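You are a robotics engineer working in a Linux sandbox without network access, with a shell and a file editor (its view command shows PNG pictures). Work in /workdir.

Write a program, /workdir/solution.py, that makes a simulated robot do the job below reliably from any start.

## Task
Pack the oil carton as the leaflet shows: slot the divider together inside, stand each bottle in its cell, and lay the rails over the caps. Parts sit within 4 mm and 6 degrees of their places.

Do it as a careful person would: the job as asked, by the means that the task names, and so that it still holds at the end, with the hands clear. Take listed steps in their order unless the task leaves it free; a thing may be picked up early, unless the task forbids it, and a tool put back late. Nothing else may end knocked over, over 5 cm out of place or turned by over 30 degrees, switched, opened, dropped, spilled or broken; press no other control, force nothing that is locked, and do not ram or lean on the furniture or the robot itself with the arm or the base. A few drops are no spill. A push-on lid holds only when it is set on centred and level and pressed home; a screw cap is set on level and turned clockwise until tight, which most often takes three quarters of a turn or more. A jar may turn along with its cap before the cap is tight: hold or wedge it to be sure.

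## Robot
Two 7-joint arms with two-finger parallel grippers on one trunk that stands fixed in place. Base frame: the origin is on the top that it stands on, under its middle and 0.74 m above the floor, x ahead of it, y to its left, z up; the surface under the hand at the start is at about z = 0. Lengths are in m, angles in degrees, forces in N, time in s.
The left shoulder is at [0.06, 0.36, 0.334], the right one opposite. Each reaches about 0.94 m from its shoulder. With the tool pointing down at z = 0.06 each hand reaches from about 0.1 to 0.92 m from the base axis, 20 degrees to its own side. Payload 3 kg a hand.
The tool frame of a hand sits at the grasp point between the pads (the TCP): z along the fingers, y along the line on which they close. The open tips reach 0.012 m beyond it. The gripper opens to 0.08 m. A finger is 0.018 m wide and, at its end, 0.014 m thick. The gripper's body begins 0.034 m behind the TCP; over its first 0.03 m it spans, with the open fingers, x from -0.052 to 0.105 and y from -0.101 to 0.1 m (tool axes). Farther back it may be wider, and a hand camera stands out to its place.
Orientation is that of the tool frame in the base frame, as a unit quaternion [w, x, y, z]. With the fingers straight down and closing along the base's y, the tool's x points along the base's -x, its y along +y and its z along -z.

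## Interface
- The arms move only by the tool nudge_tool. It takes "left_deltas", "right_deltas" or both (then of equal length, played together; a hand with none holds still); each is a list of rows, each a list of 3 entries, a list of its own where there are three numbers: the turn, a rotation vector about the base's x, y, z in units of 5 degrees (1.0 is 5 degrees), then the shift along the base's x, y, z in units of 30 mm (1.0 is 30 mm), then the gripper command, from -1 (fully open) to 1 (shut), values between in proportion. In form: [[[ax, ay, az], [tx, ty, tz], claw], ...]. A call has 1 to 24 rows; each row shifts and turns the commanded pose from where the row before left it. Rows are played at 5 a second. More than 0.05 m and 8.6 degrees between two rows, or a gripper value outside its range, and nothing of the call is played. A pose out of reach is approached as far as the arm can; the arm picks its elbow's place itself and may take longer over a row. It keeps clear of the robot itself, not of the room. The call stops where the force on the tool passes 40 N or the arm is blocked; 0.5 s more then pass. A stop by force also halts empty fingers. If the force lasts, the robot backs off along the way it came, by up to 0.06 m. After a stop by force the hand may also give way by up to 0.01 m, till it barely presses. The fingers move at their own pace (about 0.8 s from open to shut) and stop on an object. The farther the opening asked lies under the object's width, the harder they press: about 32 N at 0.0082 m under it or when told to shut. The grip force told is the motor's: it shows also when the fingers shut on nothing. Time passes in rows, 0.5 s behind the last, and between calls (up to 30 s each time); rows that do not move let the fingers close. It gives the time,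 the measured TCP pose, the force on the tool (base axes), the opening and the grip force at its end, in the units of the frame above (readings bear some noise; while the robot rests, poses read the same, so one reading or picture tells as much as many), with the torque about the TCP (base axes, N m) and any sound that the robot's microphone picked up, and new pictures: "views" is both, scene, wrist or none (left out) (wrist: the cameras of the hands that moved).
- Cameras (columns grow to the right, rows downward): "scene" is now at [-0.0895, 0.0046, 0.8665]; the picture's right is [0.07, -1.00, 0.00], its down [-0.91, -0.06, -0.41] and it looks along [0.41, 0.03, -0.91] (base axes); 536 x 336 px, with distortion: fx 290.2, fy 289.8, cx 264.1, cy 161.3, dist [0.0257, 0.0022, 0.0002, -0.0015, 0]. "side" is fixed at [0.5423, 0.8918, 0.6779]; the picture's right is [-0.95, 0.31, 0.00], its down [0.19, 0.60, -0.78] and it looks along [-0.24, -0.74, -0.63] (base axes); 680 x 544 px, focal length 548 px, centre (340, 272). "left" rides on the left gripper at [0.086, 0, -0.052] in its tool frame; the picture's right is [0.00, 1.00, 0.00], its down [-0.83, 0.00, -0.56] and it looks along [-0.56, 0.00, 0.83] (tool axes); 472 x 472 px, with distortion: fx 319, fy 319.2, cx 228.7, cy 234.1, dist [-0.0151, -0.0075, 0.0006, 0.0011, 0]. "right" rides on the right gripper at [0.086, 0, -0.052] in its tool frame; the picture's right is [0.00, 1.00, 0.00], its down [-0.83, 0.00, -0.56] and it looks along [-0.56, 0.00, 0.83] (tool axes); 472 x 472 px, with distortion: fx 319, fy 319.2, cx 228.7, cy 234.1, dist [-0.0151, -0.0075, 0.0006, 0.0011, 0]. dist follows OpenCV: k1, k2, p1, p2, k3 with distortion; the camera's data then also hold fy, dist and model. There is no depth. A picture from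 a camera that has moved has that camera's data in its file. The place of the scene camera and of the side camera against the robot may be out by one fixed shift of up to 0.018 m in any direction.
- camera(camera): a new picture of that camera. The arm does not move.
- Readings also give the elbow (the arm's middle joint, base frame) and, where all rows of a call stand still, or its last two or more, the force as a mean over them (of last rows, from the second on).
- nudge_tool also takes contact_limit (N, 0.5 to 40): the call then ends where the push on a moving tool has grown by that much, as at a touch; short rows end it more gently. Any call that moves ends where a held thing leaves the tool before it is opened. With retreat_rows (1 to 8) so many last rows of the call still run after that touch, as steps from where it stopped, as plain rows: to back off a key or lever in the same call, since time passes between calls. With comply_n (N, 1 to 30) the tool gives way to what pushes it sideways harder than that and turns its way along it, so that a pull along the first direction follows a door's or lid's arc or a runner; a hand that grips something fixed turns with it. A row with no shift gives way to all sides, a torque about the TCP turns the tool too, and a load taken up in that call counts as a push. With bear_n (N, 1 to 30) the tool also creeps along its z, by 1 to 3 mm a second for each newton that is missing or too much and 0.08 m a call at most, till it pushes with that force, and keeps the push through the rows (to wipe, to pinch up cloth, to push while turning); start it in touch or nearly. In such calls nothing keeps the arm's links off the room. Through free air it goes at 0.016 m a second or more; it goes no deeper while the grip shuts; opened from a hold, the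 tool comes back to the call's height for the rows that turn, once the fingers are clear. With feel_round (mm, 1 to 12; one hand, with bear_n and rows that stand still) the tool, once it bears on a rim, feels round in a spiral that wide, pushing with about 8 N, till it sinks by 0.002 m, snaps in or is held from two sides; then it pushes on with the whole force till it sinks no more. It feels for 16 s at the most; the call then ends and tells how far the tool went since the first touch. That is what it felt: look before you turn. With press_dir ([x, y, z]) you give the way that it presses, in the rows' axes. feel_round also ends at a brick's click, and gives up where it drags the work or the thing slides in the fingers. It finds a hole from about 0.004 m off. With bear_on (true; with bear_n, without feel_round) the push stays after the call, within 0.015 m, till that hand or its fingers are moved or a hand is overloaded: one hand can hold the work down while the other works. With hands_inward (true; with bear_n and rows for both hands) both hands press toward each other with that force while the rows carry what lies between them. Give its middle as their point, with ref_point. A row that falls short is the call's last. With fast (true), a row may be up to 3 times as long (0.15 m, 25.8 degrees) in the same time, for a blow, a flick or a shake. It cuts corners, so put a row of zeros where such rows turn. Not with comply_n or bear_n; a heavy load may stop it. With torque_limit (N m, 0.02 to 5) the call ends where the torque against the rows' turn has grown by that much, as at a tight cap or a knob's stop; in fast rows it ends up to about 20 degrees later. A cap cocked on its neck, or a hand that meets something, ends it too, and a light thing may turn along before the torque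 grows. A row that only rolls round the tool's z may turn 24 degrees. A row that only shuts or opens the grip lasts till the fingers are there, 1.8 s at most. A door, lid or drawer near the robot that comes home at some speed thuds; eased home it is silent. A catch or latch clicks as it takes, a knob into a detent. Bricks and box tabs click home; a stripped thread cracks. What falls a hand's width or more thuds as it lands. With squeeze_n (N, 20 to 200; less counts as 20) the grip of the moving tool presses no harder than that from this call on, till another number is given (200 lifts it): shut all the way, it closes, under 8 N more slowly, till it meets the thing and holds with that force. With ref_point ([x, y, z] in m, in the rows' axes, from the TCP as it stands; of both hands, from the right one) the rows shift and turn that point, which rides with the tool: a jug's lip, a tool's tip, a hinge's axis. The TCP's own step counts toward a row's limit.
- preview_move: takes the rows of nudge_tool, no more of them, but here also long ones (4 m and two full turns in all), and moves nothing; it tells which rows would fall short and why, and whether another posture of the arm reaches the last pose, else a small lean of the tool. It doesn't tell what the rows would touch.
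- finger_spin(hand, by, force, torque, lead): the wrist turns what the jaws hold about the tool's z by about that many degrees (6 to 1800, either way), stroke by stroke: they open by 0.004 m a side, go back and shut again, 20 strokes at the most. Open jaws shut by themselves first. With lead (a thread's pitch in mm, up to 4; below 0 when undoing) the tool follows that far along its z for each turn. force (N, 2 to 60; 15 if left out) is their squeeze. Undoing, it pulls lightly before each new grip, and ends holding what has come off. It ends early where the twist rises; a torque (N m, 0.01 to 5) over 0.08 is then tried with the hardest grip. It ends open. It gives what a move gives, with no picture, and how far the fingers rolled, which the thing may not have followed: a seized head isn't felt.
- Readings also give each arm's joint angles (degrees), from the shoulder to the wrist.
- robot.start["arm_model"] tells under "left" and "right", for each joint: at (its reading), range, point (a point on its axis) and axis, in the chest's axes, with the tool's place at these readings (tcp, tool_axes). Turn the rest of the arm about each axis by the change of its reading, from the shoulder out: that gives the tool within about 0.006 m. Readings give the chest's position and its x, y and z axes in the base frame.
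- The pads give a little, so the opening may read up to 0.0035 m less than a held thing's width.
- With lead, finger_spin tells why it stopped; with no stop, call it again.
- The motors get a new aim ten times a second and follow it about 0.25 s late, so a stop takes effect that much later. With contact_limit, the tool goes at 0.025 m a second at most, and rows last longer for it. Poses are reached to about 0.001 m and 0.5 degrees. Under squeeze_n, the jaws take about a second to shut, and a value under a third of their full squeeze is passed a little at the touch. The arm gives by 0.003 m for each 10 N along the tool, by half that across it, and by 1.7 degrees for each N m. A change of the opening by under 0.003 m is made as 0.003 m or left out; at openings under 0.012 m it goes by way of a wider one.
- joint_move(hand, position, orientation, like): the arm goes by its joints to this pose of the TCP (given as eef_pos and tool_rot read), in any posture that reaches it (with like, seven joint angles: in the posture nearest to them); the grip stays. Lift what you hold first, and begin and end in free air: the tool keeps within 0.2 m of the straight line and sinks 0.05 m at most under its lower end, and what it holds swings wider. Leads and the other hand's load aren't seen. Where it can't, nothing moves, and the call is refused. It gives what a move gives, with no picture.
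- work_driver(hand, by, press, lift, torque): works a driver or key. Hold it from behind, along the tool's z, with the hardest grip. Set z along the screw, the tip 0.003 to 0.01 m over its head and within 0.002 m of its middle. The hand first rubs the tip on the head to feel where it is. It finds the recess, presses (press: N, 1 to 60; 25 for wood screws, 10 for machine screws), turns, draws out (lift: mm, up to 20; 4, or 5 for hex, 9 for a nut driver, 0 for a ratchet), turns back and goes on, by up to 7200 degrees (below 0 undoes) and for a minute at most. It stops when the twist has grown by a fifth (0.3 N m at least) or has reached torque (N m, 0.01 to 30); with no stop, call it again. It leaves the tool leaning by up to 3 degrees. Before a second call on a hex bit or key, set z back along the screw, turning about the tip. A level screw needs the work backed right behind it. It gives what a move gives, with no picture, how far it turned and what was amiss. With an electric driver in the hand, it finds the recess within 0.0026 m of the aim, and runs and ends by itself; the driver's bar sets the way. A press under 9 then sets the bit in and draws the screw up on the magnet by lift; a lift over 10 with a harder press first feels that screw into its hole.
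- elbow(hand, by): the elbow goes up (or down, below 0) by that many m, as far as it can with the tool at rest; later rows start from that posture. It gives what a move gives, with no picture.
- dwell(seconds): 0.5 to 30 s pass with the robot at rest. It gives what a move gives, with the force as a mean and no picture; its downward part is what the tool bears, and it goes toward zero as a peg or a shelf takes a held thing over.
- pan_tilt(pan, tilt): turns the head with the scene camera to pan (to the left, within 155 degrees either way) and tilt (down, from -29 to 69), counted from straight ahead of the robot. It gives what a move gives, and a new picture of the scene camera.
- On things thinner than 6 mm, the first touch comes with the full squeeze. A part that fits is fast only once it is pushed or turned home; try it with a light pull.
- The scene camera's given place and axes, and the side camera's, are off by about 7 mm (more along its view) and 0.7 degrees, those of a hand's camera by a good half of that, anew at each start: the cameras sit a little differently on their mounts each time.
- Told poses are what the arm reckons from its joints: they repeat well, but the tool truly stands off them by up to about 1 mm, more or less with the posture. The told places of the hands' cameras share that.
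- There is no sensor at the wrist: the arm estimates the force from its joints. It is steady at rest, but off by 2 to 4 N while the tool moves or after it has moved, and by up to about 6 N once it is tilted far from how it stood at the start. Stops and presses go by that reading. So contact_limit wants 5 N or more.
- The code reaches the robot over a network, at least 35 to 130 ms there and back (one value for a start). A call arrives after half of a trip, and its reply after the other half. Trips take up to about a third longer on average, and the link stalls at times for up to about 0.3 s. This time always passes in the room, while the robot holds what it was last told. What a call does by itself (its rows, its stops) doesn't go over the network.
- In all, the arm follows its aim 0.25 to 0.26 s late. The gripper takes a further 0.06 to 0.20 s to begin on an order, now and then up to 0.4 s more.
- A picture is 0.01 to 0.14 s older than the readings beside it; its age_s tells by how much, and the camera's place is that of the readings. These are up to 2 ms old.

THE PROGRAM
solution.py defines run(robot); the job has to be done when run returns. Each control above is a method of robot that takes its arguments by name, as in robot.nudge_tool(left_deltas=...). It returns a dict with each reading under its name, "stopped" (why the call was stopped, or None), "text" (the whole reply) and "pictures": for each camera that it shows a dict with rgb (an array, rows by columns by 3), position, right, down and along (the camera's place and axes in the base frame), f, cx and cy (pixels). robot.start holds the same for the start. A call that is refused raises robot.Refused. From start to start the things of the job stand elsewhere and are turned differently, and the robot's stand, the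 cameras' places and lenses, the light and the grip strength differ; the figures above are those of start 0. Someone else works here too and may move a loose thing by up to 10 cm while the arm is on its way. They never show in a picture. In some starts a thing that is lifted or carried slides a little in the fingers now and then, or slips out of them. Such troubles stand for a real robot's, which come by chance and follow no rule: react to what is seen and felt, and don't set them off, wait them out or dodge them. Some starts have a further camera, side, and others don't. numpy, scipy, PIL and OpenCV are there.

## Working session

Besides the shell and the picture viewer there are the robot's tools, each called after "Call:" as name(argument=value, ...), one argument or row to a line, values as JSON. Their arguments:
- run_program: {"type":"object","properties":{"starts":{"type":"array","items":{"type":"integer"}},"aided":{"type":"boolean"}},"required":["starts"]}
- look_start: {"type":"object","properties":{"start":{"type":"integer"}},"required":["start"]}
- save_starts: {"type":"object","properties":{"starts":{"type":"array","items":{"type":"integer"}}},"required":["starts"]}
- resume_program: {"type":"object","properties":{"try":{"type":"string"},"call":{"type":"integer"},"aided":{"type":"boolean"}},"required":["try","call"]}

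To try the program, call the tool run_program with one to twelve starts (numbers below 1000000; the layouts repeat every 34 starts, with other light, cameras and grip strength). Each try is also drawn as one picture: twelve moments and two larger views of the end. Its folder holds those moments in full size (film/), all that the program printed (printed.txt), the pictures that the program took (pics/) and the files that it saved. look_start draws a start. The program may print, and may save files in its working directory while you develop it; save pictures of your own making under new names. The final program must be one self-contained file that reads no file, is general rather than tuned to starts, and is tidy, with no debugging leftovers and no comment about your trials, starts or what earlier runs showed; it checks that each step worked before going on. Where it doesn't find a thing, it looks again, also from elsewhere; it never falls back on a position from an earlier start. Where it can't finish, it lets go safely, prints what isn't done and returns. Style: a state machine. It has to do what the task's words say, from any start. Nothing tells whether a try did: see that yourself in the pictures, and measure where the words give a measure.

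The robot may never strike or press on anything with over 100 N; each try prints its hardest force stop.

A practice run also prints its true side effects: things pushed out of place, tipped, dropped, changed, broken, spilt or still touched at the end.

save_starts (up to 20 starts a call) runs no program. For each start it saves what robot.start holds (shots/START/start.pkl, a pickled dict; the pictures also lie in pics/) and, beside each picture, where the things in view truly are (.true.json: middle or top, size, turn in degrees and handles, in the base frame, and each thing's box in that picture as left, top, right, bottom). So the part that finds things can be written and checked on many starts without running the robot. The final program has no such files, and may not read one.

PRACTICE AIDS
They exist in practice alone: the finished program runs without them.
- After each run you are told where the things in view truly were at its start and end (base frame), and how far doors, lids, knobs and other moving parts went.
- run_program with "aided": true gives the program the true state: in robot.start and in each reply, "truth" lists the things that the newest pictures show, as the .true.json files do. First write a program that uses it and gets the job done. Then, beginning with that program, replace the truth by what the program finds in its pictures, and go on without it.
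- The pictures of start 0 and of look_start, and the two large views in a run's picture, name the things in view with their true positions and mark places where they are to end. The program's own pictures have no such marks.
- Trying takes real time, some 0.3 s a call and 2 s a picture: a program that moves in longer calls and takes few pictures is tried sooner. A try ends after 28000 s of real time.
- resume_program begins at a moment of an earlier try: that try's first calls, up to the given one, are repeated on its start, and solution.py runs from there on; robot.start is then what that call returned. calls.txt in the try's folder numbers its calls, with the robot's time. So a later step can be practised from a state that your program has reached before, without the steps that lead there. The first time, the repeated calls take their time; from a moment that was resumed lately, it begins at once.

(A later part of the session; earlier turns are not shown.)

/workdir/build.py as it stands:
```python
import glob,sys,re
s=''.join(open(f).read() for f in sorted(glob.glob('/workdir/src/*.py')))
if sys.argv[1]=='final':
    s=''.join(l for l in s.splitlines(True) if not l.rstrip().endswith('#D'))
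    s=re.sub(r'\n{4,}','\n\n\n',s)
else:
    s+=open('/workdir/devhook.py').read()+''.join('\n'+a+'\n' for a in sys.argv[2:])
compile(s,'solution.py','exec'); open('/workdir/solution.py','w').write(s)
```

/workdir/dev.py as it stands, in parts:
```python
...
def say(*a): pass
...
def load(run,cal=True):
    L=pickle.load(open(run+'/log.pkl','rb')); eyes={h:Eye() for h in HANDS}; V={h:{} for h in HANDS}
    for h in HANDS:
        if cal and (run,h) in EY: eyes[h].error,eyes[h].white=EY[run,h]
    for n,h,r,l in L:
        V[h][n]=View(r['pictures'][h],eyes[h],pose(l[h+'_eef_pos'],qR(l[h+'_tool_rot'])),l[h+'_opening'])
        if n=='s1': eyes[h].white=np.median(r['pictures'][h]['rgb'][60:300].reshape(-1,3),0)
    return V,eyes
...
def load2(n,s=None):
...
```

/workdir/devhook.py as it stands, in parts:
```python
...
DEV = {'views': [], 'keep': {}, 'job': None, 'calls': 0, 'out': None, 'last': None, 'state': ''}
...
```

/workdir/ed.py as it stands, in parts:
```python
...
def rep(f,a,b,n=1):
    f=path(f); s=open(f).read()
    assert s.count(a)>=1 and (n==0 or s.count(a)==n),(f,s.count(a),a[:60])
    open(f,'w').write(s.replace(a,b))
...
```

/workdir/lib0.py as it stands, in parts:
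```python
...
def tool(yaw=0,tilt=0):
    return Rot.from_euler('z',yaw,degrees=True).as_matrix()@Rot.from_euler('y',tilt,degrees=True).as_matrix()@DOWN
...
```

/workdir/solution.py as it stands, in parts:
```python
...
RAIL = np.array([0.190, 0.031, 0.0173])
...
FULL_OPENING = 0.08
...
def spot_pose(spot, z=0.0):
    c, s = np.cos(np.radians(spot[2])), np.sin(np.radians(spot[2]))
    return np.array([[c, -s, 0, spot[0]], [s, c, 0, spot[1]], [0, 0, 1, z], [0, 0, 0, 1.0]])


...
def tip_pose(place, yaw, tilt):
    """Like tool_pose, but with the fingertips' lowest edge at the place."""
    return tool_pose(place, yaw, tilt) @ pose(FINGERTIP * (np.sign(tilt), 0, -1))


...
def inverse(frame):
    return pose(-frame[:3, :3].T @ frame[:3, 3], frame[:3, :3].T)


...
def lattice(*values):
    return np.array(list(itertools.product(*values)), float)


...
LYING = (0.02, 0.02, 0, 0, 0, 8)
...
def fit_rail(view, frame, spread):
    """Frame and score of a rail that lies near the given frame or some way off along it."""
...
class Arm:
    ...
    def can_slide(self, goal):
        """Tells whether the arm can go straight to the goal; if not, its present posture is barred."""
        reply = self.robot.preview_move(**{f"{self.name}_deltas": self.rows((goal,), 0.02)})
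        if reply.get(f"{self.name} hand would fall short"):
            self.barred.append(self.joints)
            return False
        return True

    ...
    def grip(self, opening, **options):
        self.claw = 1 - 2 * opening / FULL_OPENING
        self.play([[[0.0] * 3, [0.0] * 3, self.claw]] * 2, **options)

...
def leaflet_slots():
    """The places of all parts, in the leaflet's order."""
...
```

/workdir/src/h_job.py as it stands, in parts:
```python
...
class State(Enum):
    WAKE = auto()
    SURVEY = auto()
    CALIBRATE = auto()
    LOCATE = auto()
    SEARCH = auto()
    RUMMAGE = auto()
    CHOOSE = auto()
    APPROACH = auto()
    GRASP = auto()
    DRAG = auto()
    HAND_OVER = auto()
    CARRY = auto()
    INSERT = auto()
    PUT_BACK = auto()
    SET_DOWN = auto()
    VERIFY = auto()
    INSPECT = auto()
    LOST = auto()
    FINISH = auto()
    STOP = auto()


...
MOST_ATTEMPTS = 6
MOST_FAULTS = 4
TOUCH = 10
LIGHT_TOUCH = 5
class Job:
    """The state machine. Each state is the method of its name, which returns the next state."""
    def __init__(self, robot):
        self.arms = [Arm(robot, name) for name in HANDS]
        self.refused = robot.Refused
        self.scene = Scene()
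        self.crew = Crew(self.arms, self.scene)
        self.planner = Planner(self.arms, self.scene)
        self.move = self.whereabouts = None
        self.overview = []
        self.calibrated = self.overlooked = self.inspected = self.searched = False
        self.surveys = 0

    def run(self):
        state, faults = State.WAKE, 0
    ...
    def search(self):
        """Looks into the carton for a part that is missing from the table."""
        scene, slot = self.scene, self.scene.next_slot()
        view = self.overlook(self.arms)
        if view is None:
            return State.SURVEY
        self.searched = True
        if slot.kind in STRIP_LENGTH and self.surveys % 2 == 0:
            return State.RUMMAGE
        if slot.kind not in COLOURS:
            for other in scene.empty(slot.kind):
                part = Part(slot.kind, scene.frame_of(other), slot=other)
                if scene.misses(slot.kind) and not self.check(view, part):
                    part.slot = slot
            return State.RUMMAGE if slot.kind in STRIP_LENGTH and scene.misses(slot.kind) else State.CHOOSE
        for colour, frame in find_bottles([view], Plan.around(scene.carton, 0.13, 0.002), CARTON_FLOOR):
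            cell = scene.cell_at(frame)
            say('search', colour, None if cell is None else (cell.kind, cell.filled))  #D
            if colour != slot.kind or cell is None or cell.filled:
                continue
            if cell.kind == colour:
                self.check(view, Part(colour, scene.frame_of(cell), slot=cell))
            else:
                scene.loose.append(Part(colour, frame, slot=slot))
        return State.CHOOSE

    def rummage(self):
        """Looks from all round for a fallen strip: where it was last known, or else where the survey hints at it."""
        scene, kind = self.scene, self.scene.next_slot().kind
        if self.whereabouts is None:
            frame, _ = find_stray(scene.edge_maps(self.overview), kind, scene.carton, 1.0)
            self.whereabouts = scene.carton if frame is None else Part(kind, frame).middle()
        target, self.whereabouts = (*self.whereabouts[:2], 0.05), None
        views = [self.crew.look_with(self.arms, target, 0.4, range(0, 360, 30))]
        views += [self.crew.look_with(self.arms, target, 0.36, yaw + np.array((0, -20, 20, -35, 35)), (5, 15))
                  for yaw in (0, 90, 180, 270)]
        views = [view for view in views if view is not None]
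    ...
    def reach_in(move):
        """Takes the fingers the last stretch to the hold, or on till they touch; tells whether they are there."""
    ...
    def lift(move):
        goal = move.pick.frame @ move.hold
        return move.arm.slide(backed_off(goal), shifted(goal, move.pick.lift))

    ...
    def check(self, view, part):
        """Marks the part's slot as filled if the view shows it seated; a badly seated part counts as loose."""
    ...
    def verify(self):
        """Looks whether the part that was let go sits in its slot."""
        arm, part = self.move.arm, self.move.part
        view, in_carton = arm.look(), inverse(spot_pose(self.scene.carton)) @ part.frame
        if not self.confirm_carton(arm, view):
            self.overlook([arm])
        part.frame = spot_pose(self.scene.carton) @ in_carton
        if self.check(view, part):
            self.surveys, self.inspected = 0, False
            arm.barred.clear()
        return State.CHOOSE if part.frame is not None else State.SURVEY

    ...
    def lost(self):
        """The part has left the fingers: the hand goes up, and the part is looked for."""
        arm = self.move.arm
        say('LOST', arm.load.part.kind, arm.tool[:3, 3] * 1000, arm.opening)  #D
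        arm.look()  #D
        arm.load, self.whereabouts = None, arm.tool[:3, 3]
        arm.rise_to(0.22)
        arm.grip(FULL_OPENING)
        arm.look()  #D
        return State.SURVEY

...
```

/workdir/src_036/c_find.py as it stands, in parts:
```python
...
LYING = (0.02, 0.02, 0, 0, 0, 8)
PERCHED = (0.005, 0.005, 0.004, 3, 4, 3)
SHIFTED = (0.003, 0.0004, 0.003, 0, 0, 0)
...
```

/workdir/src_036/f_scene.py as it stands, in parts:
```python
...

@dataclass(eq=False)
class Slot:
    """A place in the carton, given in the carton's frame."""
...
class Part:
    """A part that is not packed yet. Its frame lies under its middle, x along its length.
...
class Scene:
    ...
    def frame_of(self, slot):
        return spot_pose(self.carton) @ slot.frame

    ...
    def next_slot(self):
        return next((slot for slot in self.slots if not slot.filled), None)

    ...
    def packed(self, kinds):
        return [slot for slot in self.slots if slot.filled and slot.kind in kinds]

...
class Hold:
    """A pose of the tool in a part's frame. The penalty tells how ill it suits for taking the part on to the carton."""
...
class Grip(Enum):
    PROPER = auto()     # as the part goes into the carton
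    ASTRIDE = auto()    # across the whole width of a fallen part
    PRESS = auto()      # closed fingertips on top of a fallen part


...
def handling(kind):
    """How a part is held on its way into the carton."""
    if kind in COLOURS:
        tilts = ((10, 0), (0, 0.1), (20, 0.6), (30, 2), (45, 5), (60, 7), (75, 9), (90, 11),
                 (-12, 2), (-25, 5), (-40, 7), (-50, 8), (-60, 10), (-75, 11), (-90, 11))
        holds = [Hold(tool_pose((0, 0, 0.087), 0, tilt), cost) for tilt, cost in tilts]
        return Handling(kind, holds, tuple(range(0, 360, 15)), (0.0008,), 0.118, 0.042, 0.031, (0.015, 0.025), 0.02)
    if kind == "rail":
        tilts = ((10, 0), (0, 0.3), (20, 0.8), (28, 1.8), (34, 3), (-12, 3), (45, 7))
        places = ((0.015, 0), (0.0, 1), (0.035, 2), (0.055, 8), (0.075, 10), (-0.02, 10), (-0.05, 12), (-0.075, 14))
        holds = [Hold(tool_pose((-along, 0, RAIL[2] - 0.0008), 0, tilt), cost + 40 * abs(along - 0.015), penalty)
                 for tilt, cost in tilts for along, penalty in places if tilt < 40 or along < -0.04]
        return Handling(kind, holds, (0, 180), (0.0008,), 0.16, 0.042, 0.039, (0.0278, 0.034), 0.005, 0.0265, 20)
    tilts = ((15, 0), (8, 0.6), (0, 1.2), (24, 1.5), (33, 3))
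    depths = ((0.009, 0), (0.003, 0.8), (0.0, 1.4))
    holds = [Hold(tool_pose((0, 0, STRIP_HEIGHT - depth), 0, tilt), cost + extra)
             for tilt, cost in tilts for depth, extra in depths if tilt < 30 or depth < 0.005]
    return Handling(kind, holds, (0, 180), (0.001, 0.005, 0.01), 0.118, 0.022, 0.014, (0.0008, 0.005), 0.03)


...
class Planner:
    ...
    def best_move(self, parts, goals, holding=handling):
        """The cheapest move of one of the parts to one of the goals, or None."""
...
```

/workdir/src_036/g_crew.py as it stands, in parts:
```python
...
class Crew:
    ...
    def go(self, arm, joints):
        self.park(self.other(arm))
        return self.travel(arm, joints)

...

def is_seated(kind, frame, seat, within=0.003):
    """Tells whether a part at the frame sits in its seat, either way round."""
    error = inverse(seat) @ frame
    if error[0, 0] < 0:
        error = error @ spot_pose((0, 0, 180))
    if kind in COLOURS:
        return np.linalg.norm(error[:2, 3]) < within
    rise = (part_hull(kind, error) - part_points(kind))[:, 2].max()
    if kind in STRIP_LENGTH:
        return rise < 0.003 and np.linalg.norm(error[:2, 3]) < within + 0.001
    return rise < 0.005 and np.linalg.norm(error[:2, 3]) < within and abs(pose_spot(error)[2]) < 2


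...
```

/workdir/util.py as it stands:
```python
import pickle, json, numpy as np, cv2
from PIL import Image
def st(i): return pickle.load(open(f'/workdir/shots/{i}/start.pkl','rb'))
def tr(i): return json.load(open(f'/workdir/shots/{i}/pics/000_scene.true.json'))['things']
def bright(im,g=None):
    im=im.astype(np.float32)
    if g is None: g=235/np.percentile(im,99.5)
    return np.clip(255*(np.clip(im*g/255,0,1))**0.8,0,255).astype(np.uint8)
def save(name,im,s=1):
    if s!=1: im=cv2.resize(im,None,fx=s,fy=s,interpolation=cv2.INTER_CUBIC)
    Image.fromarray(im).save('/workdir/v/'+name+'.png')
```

```bash
cd /workdir && export OMP_NUM_THREADS=1 && grep -n "^def tip_pose" -A6 solution.py; grep -n "^def way_up" -A22 solution.py | cut -d- -f2-; grep -n "    def slide" -A24 solution.py | cut -d- -f2-; cat > t51.py <<'E'
from dev import *
out={'VERIFY':[],'INSPECT':[]}
for n in (22,33,34,36):
    for r in sorted(glob.glob('/workdir/runs/%03d_start*'%n)):
        s=int(r.split('start')[-1]); V,D=load2(n,s); M=D['views']
        for i,m in enumerate(M):
            if m['state']=='VERIFY' and m['kind']=='rail' and M[i-1]['state']!='VERIFY': idx=[m['slot']]
            elif m['state']=='INSPECT' and all(m['filled']): idx=[17,18,19]
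            else: continue
            v=V[i]
            for k in idx:
                seat=spot_pose(m['carton'])@leaflet_slots()[k].frame
                f,sc=fit_rail(v,seat,(0.02,0.02,0.003,0,0,8)); e=(inverse(seat)@f)[:3,3]*1000; out[m['state']].append(np.r_[e,sc])
                if e[2]>2 or sc<0.75 or np.hypot(*e[:2])>2.7:
                    g,s2=fit_rail(v,seat,LYING); print(n,s,i,m['state'],k,e,round(sc,2),'lying',(inverse(seat)@g)[:2,3]*1000,round(s2,2))
for k,R in out.items(): R=np.array(R); print(k,len(R),np.median(R,0),np.percentile(abs(R),95,axis=0))
E
python t51.py
```

```text
102:def tip_pose(place, yaw, tilt):
103-    """Like tool_pose, but with the fingertips' lowest edge at the place."""
104-    return tool_pose(place, yaw, tilt) @ pose(FINGERTIP * (np.sign(tilt), 0, -1))
105-
106-
107-def shifted(frame, by):
108-    return pose(frame[:3, 3] + by, frame[:3, :3])
1783:def way_up(tool):
    """The steepest direction in which the tool's pads can slide off what is between them."""
    return unit(UP - tool[2, 1] * tool[:3, 1])


def backed_off(tool, by=STANDOFF):
    return shifted(tool, by * way_up(tool))


def withdrawn(tool, frame):
    """The pose of a tool that has held a strip at the frame across its width and has backed away from its face."""
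    return shifted(tool, -0.06 * np.sign(frame[:3, 1] @ tool[:3, 2]) * frame[:3, 1])


def options(space, how, frame, holds, opening, drops=(0.0,), swings=(0.0,), slant=0.0):
    """All ways in which the arm can take or leave a part at the frame, the cheapest first.

    With a slant, the hand hovers that much farther from its shoulder instead of straight over the part.
    """
    combos = list(itertools.product(range(len(holds)), how.turns, drops))
    frames = [frame @ spot_pose((0, 0, yaw)) for _, yaw, _ in combos]
    low = np.array([shifted(f, drop * UP) @ holds[i] for f, (i, _, drop) in zip(frames, combos)])
    outward = slant * unit(frame[:2, 3] - space.arm.chain.shoulder[:2])
1099:    def slide(self, *goals, step=0.025, opening=None, **options):
        """Moves along straight lines through the goal poses; tells whether the last was reached."""
        if opening is not None:
            self.claw = 1 - 2 * opening / FULL_OPENING
        self.play(self.rows(goals, step), **options)
        return not self.stopped and self.is_at(goals[-1])

    def rise_to(self, z, opening=None):
        return self.slide(shifted(self.tool, max(0.0, z - self.tool[2, 3]) * UP), opening=opening)

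    def grip(self, opening, **options):
        self.claw = 1 - 2 * opening / FULL_OPENING
        self.play([[[0.0] * 3, [0.0] * 3, self.claw]] * 2, **options)

    def swing(self, joints):
        """Goes by the joints to a posture; tells whether its pose was reached."""
        goal = self.chain.forward(joints)[0][0]
        x, y, z, w = Rotation.from_matrix(goal[:3, :3]).as_quat().tolist()
        try:
            self.read(self.robot.joint_move(hand=self.name, position=goal[:3, 3].tolist(),
                                            orientation=[w, x, y, z], like=joints.tolist()))
        except self.robot.Refused:
            self.barred.append(joints)
            return False
        return self.is_at(goal, 0.008)
-
2123:    def slide_to(self, in_hand):
        """How far the part has slid, at the most, if it now has that frame in the tool."""
        return np.abs(part_hull(self.part.kind, inverse(self.gripped) @ in_hand) - part_points(self.part.kind)).max()

    def change(self, view, spread):
        """The held bottle's or rail's frame, by comparing fits to the view and to the reference, and its score."""
        before, _ = fit_held(self.reference, self.part.kind, self.gripped, spread)
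        now, support = fit_held(view, self.part.kind, self.in_hand, spread, search=spread is SLID)
        return now @ inverse(before) @ self.gripped, support

    def measure(self, view, keen=False):
        """Finds how the part now sits between the pads. If keen, a bottle's lean counts too."""
        kind = self.part.kind
        if self.how.grip is Grip.ASTRIDE:
            return
        if self.part.astray:
            found, score = fit_gripped_strip(view, kind, self.gripped)
        elif kind in STRIP_LENGTH:
            found, score = track_strip(self.reference, self.gripped, view, kind, self.in_hand)
        else:
            found, score = self.change(view, SWUNG if kind == "rail" else SLID if keen else SHIFTED)
            if score < (0.85 if kind == "rail" else 0.45) or self.slide_to(found) > 0.0015:
                found, score = self.change(view, SLID)
            if self.slide_to(found) < 0.0015:
                found = self.gripped
22 263 127 VERIFY 19 [0.   0.21 4.39] 1.0 lying [0.78 0.65] 0.99
22 265 115 VERIFY 17 [-0.07  0.41  2.32] 1.0 lying [0.36 0.49] 1.0
22 265 129 VERIFY 19 [-3.98  0.86  0.97] 1.0 lying [-1.99  0.87] 1.0
22 267 118 VERIFY 17 [-1.18  0.23  2.25] 1.0 lying [-0.74  0.25] 1.0
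22 270 114 VERIFY 18 [-0.03  0.06  2.1 ] 1.0 lying [-0.46  0.07] 1.0
22 271 120 VERIFY 18 [-0.59  0.37  2.56] 1.0 lying [-1.12  0.41] 1.0
33 272 137 INSPECT 17 [-1.43 -0.94  3.62] 0.98 lying [ 0.05 -1.11] 0.83
33 276 133 VERIFY 18 [ 0.65 -0.45  2.47] 1.0 lying [ 0.22 -0.45] 1.0
33 276 140 VERIFY 19 [-0.95  0.61  2.7 ] 1.0 lying [-0.41  0.51] 1.0
33 277 154 VERIFY 18 [-0.75  0.26  3.71] 1.0 lying [-0.11  0.18] 1.0
33 278 146 VERIFY 18 [-0.52 -0.28  2.5 ] 1.0 lying [-1.04 -0.25] 1.0
33 283 115 VERIFY 17 [-0.2   0.05  2.26] 1.0 lying [-0.65  0.  ] 1.0
33 283 122 VERIFY 18 [ 0.91 -0.01  3.07] 1.0 lying [0.41 0.15] 1.0
33 283 134 VERIFY 19 [-3.46  0.18  1.62] 1.0 lying [-2.08  0.2 ] 1.0
34 285 131 VERIFY 17 [-0.71  0.91  3.08] 1.0 lying [-0.04  0.78] 1.0
34 285 138 VERIFY 18 [-0.48  0.73  2.88] 1.0 lying [0.15 0.63] 1.0
34 290 148 VERIFY 18 [ 6.8   0.2  -2.32] 0.8 lying [0.41 0.16] 0.79
34 294 125 VERIFY 19 [0.85 0.43 2.3 ] 1.0 lying [0.8  0.45] 1.0
34 295 122 VERIFY 18 [-0.41 -0.73  2.53] 0.91 lying [-0.13 -0.68] 1.0
34 295 129 VERIFY 19 [-0.09  0.66  2.56] 1.0 lying [0.44 0.65] 1.0
36 299 115 VERIFY 17 [-0.3   0.39  2.81] 1.0 lying [0.19 0.32] 1.0
36 299 129 VERIFY 19 [-0.38  0.62  3.49] 1.0 lying [0.2  0.47] 1.0
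36 301 155 VERIFY 19 [-0.74 -0.22  2.99] 1.0 lying [-0.57 -0.27] 1.0
36 302 128 VERIFY 19 [0.14 0.65 2.04] 1.0 lying [-0.21  0.67] 1.0
VERIFY 141 [-0.04  0.09  0.22  1.  ] [1.17 0.8  2.88 1.  ]
INSPECT 141 [-0.09 -0.23  0.2   1.  ] [1.27 1.56 0.98 1.  ]
```

```bash
cd /workdir && export OMP_NUM_THREADS=1 && cat > p.py <<'E'
from ed import *
rep('c_find.py','''PERCHED = (''','''RAISED = (0.02, 0.02, 0.003, 0, 0, 8)
PERCHED = (''')
rep('f_scene.py','''@dataclass
class Option:''','''def patting(kind):
    """Holds in which the closed fingertips stand across the top of a rail."""
    holds = [Hold(tip_pose((along, 0, RAIL[2] + 0.006), 0, tilt), abs(tilt) / 10 + 40 * abs(along))
             for along, tilt in lattice((0, -0.03, 0.03), (0, 10, 20, 30, -12))]
    return replace(handling(kind), holds=holds, drops=(0,), opening=0, release=0, sink=0.008, grip=Grip.PRESS)


@dataclass
class Option:''')
rep('f_scene.py','''    PRESS = auto()      # closed fingertips on top of a fallen part''','''    PRESS = auto()      # closed fingertips on top of a part''')
rep('g_crew.py','''def is_seated(''','''def rides_high(view, seat):
    """Tells whether a view from straight above shows a rail caught on the caps instead of lying on them."""
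    frame, score = fit_rail(view, seat, RAISED)
    say('height', round(1000 * (frame - seat)[2, 3], 1), round(score, 2))  #D
    return score > 0.55 and (frame - seat)[2, 3] > 0.0025


def is_seated(''')
rep('h_job.py','''    INSPECT = auto()
''','''    INSPECT = auto()
    PRESS = auto()
''')
rep('h_job.py','''MOST_FAULTS = 4
''','''MOST_PRESSES = 3
MOST_FAULTS = 4
''')
rep('h_job.py','''        self.surveys = 0

''','''        self.surveys = self.presses = 0

''')
rep('h_job.py','''            self.surveys, self.inspected = 0, False''','''            self.surveys, self.presses, self.inspected = 0, 0, False''')
rep('h_job.py','''                self.check(view, part)
        self.inspected = True
        return State.CHOOSE
''','''                self.check(view, part)
        if scene.next_slot() is None:
            high = [slot for slot in scene.packed(("rail",)) if rides_high(view, scene.frame_of(slot))]
            if self.presses < (MOST_PRESSES if high else 1):
                return State.PRESS
            if high:
                print("A rail rides high on the caps and can't be pressed home.")
        self.inspected = True
        return State.CHOOSE

    def press(self):
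        """Presses each rail lightly home, as a finger may have lifted it in letting it or its neighbour go."""
        self.presses += 1
        for slot in self.scene.packed(("rail",)):
            seat = self.scene.frame_of(slot)
            move = self.planner.best_move([Part(slot.kind, seat)], [(seat, 0)], patting)
            say('pat', move and (move.arm.name, round(move.cost, 1), move.pick.hold))  #D
            if move and self.crew.go(move.arm, move.pick.joints) and move.arm.can_slide(move.pick.frame @ move.hold):
                self.reach_in(move)
                say('patted', round(1000 * (move.arm.tool - move.pick.frame @ move.hold)[2, 3] + 6, 1), DEV['last'][move.arm.name + '_ft_force'])  #D
                self.lift(move)
                move.arm.grip(FULL_OPENING)
        return State.INSPECT
''')
rep('h_job.py','''        arm = self.move.arm
        arm.load, self.whereabouts = None, arm.tool[:3, 3]
''','''        arm = self.move.arm
        print(f"A part ({self.move.part.kind}) has slipped out of the fingers; looking for it.")
        arm.load, self.whereabouts = None, arm.tool[:3, 3]
''')
E
python p.py && python build.py dev && grep -n "^FINGERTIP" solution.py
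python - <<'E'
from dev import *
import time
for n,s in ((36,296),(36,299),(36,304),(34,284)):
    V,D=load2(n,s); k=D['keep']['scene'][0]
    class R: start=st(s%34); Refused=Exception
    j=Job(R); sc=j.scene; sc.carton,sc.rack,sc.leaflet,sc.wall=k['carton'],k['rack'],k['leaflet'],k['wall']
    for cart in (k['carton'],np.array([0.156,0.158,177])):
        sc.carton=cart
        for x in sc.slots: x.filled=True
        t=time.time(); ms=[j.planner.best_move([Part('rail',sc.frame_of(x))],[(sc.frame_of(x),0)],patting) for x in sc.slots[-3:]]
        print(s,[m and (m.arm.name,round(m.cost,1),m.pick.hold) for m in ms],round(time.time()-t,1))
E
```

```text
296 [('right', np.float64(4.0), 0), ('right', np.float64(3.9), 0), ('right', np.float64(4.3), 0)] 0.5
296 [('right', np.float64(8.5), 12), ('left', np.float64(19.6), 13), ('right', np.float64(7.5), 2)] 1.5
299 [('left', np.float64(7.1), 2), ('left', np.float64(6.1), 2), ('left', np.float64(7.4), 3)] 0.3
299 [('right', np.float64(8.3), 12), ('left', np.float64(19.4), 13), ('right', np.float64(7.2), 11)] 1.3
304 [('right', np.float64(4.9), 0), ('left', np.float64(4.7), 0), ('right', np.float64(5.0), 0)] 0.4
304 [('right', np.float64(8.5), 12), ('left', np.float64(19.5), 13), ('right', np.float64(7.4), 2)] 1.4
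284 [('right', np.float64(5.6), 1), ('right', np.float64(5.5), 1), ('right', np.float64(5.8), 1)] 0.4
284 [('right', np.float64(8.3), 12), ('left', np.float64(19.3), 13), ('right', np.float64(7.3), 11)] 1.5Traceback (most recent call last):
  File "/workdir/p.py", line 64, in <module>
    rep('h_job.py','''        arm = self.move.arm
    ~~~^^^^^^^^^^^^^^^^^^^^^^^^^^^^^^^^^^^^^^^^^^
            arm.load, self.whereabouts = None, arm.tool[:3, 3]
            ^^^^^^^^^^^^^^^^^^^^^^^^^^^^^^^^^^^^^^^^^^^^^^^^^^
    ...<2 lines>...
            arm.load, self.whereabouts = None, arm.tool[:3, 3]
            ^^^^^^^^^^^^^^^^^^^^^^^^^^^^^^^^^^^^^^^^^^^^^^^^^^
    ''')
    ^^^^
  File "/workdir/ed.py", line 5, in rep
    assert s.count(a)>=1 and (n==0 or s.count(a)==n),(f,s.count(a),a[:60])
           ^^^^^^^^^^^^^^^^^^^^^^^^^^^^^^^^^^^^^^^^^
AssertionError: ('/workdir/src/h_job.py', 0, '        arm = self.move.arm\n        arm.load, self.whereabou')
```

```bash
cd /workdir && export OMP_NUM_THREADS=1 && grep -n "def lost" -A8 src/h_job.py | cut -c1-170; cat > p.py <<'E'
from ed import *
rep('h_job.py','''        arm.load, self.whereabouts = None, arm.tool[:3, 3]
''','''        print(f"A part ({self.move.part.kind}) has slipped out of the fingers; looking for it.")
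        arm.load, self.whereabouts = None, arm.tool[:3, 3]
''')
E
python p.py && python build.py dev && grep -n "^FINGERTIP" solution.py
```

```text
551:    def lost(self):
552-        """The part has left the fingers: the hand goes up, and the part is looked for."""
553-        arm = self.move.arm
554-        say('LOST', arm.load.part.kind, arm.tool[:3, 3] * 1000, arm.opening)  #D
555-        arm.look()  #D
556-        arm.load, self.whereabouts = None, arm.tool[:3, 3]
557-        arm.rise_to(0.22)
558-        arm.grip(FULL_OPENING)
559-        arm.look()  #D
62:FINGERTIP = np.array([0.009, 0.0, 0.0105])
```

Call:
run_program(
  starts=[340,272],
)

```text
start 340: the program ran to its end; ended at 630 s after 479 calls; force stops 0; side effects: none; picture: runs/038_start340/film.png
truly, at the start (base frame, m): oil carton middle [0.316, 0.0, 0.038], turned -84.0 degrees; short strip middle [0.37, 0.179, 0.039], turned -168.0 degrees; short strip middle [0.363, 0.213, 0.039], turned -168.0 degrees; short strip middle [0.356, 0.247, 0.039], turned -168.0 degrees; long strip middle [0.348, 0.282, 0.039], turned -168.0 degrees; long strip middle [0.341, 0.316, 0.039], turned -168.0 degrees; blue oil bottle middle [0.157, 0.08, 0.048], turned 99.0 degrees; green oil bottle middle [0.348, -0.199, 0.048], turned -86.0 degrees; green oil bottle middle [0.448, -0.122, 0.048], turned -63.0 degrees; blue oil bottle middle [0.471, -0.4, 0.048], turned -91.0 degrees; orange oil bottle middle [0.083, -0.012, 0.048], turned 93.0 degrees; orange oil bottle middle [0.372, -0.464, 0.048], turned 173.0 degrees; orange oil bottle middle [0.334, -0.271, 0.048], turned -41.0 degrees; orange oil bottle middle [0.522, -0.202, 0.048], turned -155.0 degrees; blue oil bottle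 middle [0.466, -0.02, 0.048], turned 20.0 degrees; green oil bottle middle [0.168, -0.215, 0.048], turned 112.0 degrees
truly, at the end (base frame, m): oil carton middle [0.314, 0.002, 0.038], turned -84.0 degrees; short strip middle [0.319, -0.048, 0.037], turned -174.0 degrees; short strip middle [0.315, 0.001, 0.037], turned -174.0 degrees; short strip middle [0.309, 0.051, 0.037], turned -175.0 degrees; long strip middle [0.339, 0.004, 0.037], turned 96.0 degrees; long strip middle [0.29, -0.001, 0.037], turned 96.0 degrees; blue oil bottle middle [0.258, 0.071, 0.054], turned 15.0 degrees; green oil bottle middle [0.268, -0.028, 0.054], turned -65.0 degrees; green oil bottle middle [0.365, -0.017, 0.054], turned -27.0 degrees; blue oil bottle middle [0.273, -0.075, 0.054], turned -55.0 degrees; orange oil bottle middle [0.307, 0.076, 0.054], turned 23.0 degrees; orange oil bottle middle [0.317, -0.022, 0.054], turned -121.0 degrees; orange oil bottle middle [0.312, 0.026, 0.054], turned -35.0 degrees; orange oil bottle middle [0.322, -0.071, 0.054], turned -104.0 degrees; blue oil bottle middle [0.356, 0.08, 0.054], turned -170.0 degrees; green oil bottle middle [0.264, 0.021, 0.054], turned 87.0 degrees
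The carton is packed.

start 272: the program ran to its end; ended at 633 s after 482 calls; force stops 0; side effects: none; picture: runs/038_start272/film.png
truly, at the start (base frame, m): oil carton middle [0.316, 0.0, 0.038], turned -84.0 degrees; short strip middle [0.37, 0.179, 0.039], turned -168.0 degrees; short strip middle [0.363, 0.213, 0.039], turned -168.0 degrees; short strip middle [0.356, 0.247, 0.039], turned -168.0 degrees; long strip middle [0.348, 0.282, 0.039], turned -168.0 degrees; long strip middle [0.341, 0.316, 0.039], turned -168.0 degrees; blue oil bottle middle [0.157, 0.08, 0.048], turned 99.0 degrees; green oil bottle middle [0.348, -0.199, 0.048], turned -86.0 degrees; green oil bottle middle [0.448, -0.122, 0.048], turned -63.0 degrees; blue oil bottle middle [0.471, -0.4, 0.048], turned -91.0 degrees; orange oil bottle middle [0.083, -0.012, 0.048], turned 93.0 degrees; orange oil bottle middle [0.372, -0.464, 0.048], turned 173.0 degrees; orange oil bottle middle [0.334, -0.271, 0.048], turned -41.0 degrees; orange oil bottle middle [0.522, -0.202, 0.048], turned -155.0 degrees; blue oil bottle middle [0.466, -0.02, 0.048], turned 20.0 degrees; green oil bottle middle [0.168, -0.215, 0.048], turned 112.0 degrees
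truly, at the end (base frame, m): oil carton middle [0.314, 0.002, 0.038], turned -84.0 degrees; short strip middle [0.319, -0.047, 0.037], turned -174.0 degrees; short strip middle [0.315, 0.002, 0.037], turned -174.0 degrees; short strip middle [0.309, 0.051, 0.037], turned -174.0 degrees; long strip middle [0.339, 0.004, 0.037], turned 96.0 degrees; long strip middle [0.29, -0.001, 0.037], turned 96.0 degrees; blue oil bottle middle [0.259, 0.07, 0.054], turned 120.0 degrees; green oil bottle middle [0.268, -0.027, 0.054], turned -64.0 degrees; green oil bottle middle [0.366, -0.017, 0.054], turned -56.0 degrees; blue oil bottle middle [0.273, -0.076, 0.054], turned -55.0 degrees; orange oil bottle middle [0.307, 0.076, 0.054], turned 27.0 degrees; orange oil bottle middle [0.317, -0.022, 0.054], turned -122.0 degrees; orange oil bottle middle [0.312, 0.027, 0.054], turned -35.0 degrees; orange oil bottle middle [0.321, -0.071, 0.054], turned -104.0 degrees; blue oil bottle middle [0.356, 0.081, 0.054], turned -169.0 degrees; green oil bottle middle [0.263, 0.02, 0.054], turned 88.0 degrees
The carton is packed.
```

```bash
cd /workdir && for s in 340 272; do echo $s; grep -E "height|pat|at seat|NOTE" runs/038_start$s/out.txt | tail -19 | cut -c1-110; done
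```

```text
340
#381 v102 at seat [-1.18 -0.01  1.3 ] [-0.17  0.05  0.12]
#407 v110 at seat [-0.97 -0.03  0.89] [-0.09  0.21  0.08]
#429 v117 at seat [0.48 0.01 0.29] [-0.16  0.12 -0.27]
#452 v124 at seat [-0.11 -0.75  0.69] [-0.03  0.37 -0.07]
#458 v126 height 0.9 1.0
#458 v126 height 0.6 1.0
#458 v126 height 0.4 0.99
#458 v126 pat ('left', np.float64(4.2), 0)
#462 v126 NOTE nudge_tool {'stopped': "stopped in row 9 (left hand): the force on the tool changed by as much 
#462 v126 patted 1.9 [0.9, 0.2, 1.1]
#464 v126 pat ('left', np.float64(3.7), 0)
#468 v126 NOTE nudge_tool {'stopped': "stopped in row 9 (left hand): the force on the tool changed by as much 
#468 v126 patted 1.8 [0.0, 0.2, 2.1]
#470 v126 pat ('left', np.float64(4.1), 0)
#474 v126 NOTE nudge_tool {'stopped': "stopped in row 9 (left hand): the force on the tool changed by as much 
#474 v126 patted 1.8 [0.5, 0.6, 1.7]
#478 v127 height 0.9 1.0
#478 v127 height 0.5 1.0
#478 v127 height 0.2 1.0
272
#384 v102 at seat [-0.14  0.64  0.89] [ 0.34 -0.02 -0.08]
#410 v110 at seat [-0.42  0.12  0.08] [ 0.13 -0.03 -0.21]
#432 v117 at seat [-0.15  0.46  1.09] [0.19 0.98 0.25]
#455 v124 at seat [-0.73 -0.17 -0.01] [ 0.24 -0.07  0.08]
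#461 v126 height 0.1 1.0
#461 v126 height 0.1 1.0
#461 v126 height -0.0 1.0
#461 v126 pat ('left', np.float64(4.2), 0)
#465 v126 NOTE nudge_tool {'stopped': "stopped in row 9 (left hand): the force on the tool changed by as much 
#465 v126 patted 1.5 [0.9, 0.4, 3.2]
#467 v126 pat ('left', np.float64(3.7), 0)
#471 v126 NOTE nudge_tool {'stopped': "stopped in row 9 (left hand): the force on the tool changed by as much 
#471 v126 patted 1.5 [0.7, 0.4, 2.2]
#473 v126 pat ('left', np.float64(4.1), 0)
#477 v126 NOTE nudge_tool {'stopped': "stopped in row 9 (left hand): the force on the tool changed by as much 
#477 v126 patted 1.5 [0.9, 0.4, 3.1]
#481 v127 height 0.1 1.0
#481 v127 height 0.1 1.0
#481 v127 height -0.0 1.0
```

```bash
cd /workdir && export OMP_NUM_THREADS=1 && tail -3 runs/037_start340/calls.txt && python - <<'E'
import pickle,numpy as np
D=pickle.load(open('runs/038_start340/dev.pkl','rb')); k=D['keep']['scene'][0]
L=lambda a:'np.array(%s)'%np.round(np.array(a,float),5).tolist()
open('full340.py','w').write(f'''
def preset(job):
    s=job.scene; job.calibrated=True
    eyes={{{", ".join("%r:(%s,%s)"%(h,L(e),L(w)) for h,(e,w) in D['eyes'].items())}}}
    for a in job.arms: a.eye.error,a.eye.white=eyes[a.name]
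    s.carton,s.rack,s.leaflet,s.wall={L(D['views'][-1]['carton'])},{L(k['rack'])},{L(k['leaflet'])},{k['wall']}
    s.racked=[]
    for x in s.slots: x.filled=True
    job.wake=lambda: State.CHOOSE
''')
E
python build.py dev "$(cat full340.py)"; tail -3 solution.py
```

```text
460 611.3 s joint_move
461 611.4 s camera
462 615.6 s joint_move
    s.racked=[]
    for x in s.slots: x.filled=True
    job.wake=lambda: State.CHOOSE
```

Call:
resume_program(
  try="037_start340",
  call=461,
)

```text
start 340: the program ran to its end; ended at 645 s after 22 calls; force stops 0; side effects: none; picture: runs/039_start340/film.png
truly, at the start (base frame, m): oil carton middle [0.316, 0.0, 0.038], turned -84.0 degrees; short strip middle [0.37, 0.179, 0.039], turned -168.0 degrees; short strip middle [0.363, 0.213, 0.039], turned -168.0 degrees; short strip middle [0.356, 0.247, 0.039], turned -168.0 degrees; long strip middle [0.348, 0.282, 0.039], turned -168.0 degrees; long strip middle [0.341, 0.316, 0.039], turned -168.0 degrees; blue oil bottle middle [0.157, 0.08, 0.048], turned 99.0 degrees; green oil bottle middle [0.348, -0.199, 0.048], turned -86.0 degrees; green oil bottle middle [0.448, -0.122, 0.048], turned -63.0 degrees; blue oil bottle middle [0.471, -0.4, 0.048], turned -91.0 degrees; orange oil bottle middle [0.083, -0.012, 0.048], turned 93.0 degrees; orange oil bottle middle [0.372, -0.464, 0.048], turned 173.0 degrees; orange oil bottle middle [0.334, -0.271, 0.048], turned -41.0 degrees; orange oil bottle middle [0.522, -0.202, 0.048], turned -155.0 degrees; blue oil bottle middle [0.466, -0.02, 0.048], turned 20.0 degrees; green oil bottle middle [0.168, -0.215, 0.048], turned 112.0 degrees
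truly, at the end (base frame, m): oil carton middle [0.313, 0.001, 0.038], turned -84.0 degrees; short strip middle [0.318, -0.048, 0.037], turned -174.0 degrees; short strip middle [0.314, 0.001, 0.037], turned -174.0 degrees; short strip middle [0.309, 0.05, 0.037], turned -174.0 degrees; long strip middle [0.338, 0.004, 0.037], turned 96.0 degrees; long strip middle [0.289, -0.002, 0.037], turned 96.0 degrees; blue oil bottle middle [0.257, 0.069, 0.054], turned 135.0 degrees; green oil bottle middle [0.267, -0.028, 0.054], turned -65.0 degrees; green oil bottle middle [0.364, -0.019, 0.054], turned -57.0 degrees; blue oil bottle middle [0.272, -0.077, 0.054], turned -55.0 degrees; orange oil bottle middle [0.306, 0.075, 0.054], turned 24.0 degrees; orange oil bottle middle [0.315, -0.022, 0.054], turned -121.0 degrees; orange oil bottle middle [0.312, 0.025, 0.054], turned -35.0 degrees; orange oil bottle middle [0.321, -0.072, 0.054], turned -104.0 degrees; blue oil bottle middle [0.354, 0.079, 0.054], turned -169.0 degrees; green oil bottle middle [0.264, 0.02, 0.054], turned 87.0 degrees
The carton is packed.
```

```bash
cd /workdir && export OMP_NUM_THREADS=1 && grep -E "height|pat|--" runs/039_start340/out.txt | cut -c1-110; python - <<'E'
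from dev import *
V,D=load2(39,340); print(len(V))
save('a',np.hstack([bright(V[i].raw)[70:400,60:420] for i in (0,len(V)-1)]),1.3)
E
```

```text
#0 v-1 -- WAKE
#0 v-1 -- CHOOSE
#0 v-1 -- INSPECT
#1 v0 height 4.6 0.99
#1 v0 height 0.5 1.0
#1 v0 height 1.4 1.0
#1 v0 -- PRESS
#1 v0 pat ('left', np.float64(4.2), 0)
#5 v0 patted 1.9 [0.8, 0.3, 1.3]
#7 v0 pat ('left', np.float64(3.7), 0)
#11 v0 patted 1.9 [-0.7, -0.6, -0.2]
#13 v0 pat ('left', np.float64(4.1), 0)
#17 v0 patted 1.9 [0.9, -1.2, 2.1]
#19 v0 -- INSPECT
#21 v1 height 0.5 1.0
#21 v1 height 0.3 1.0
#21 v1 height 1.2 1.0
#21 v1 -- CHOOSE
#21 v1 -- FINISH
2
```

View /workdir/v/a.png

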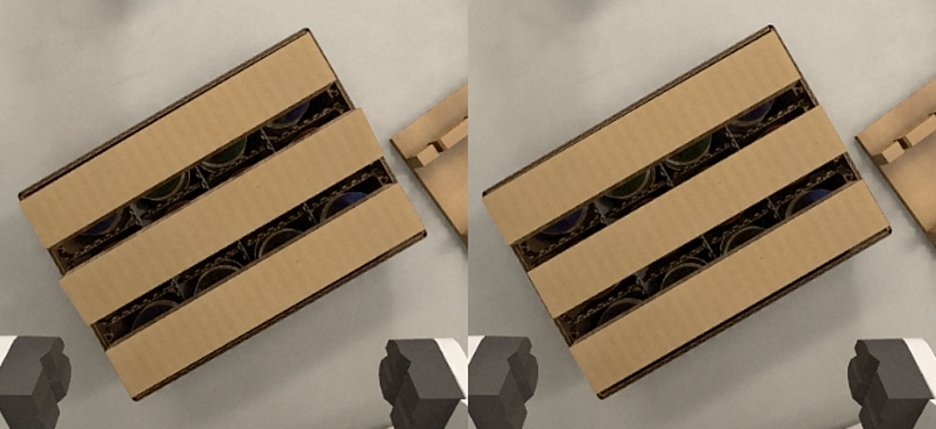

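```bash
cd /workdir && export OMP_NUM_THREADS=1 && cat > p.py <<'E'
from ed import *
rep('f_scene.py','0.16, 0.042, 0.039, (0.0278','0.16, 0.042, 0.036, (0.0278')
E
python p.py && python build.py final && python lint.py 120 && grep -cE "say\(|keep\(|#D|DEV" solution.py; rm -rf src_040; cp -r src src_040; cp solution.py final_040.py
```

```text
2791 lines {120: 0, 125: 0, 130: 0, 135: 0}
0
```

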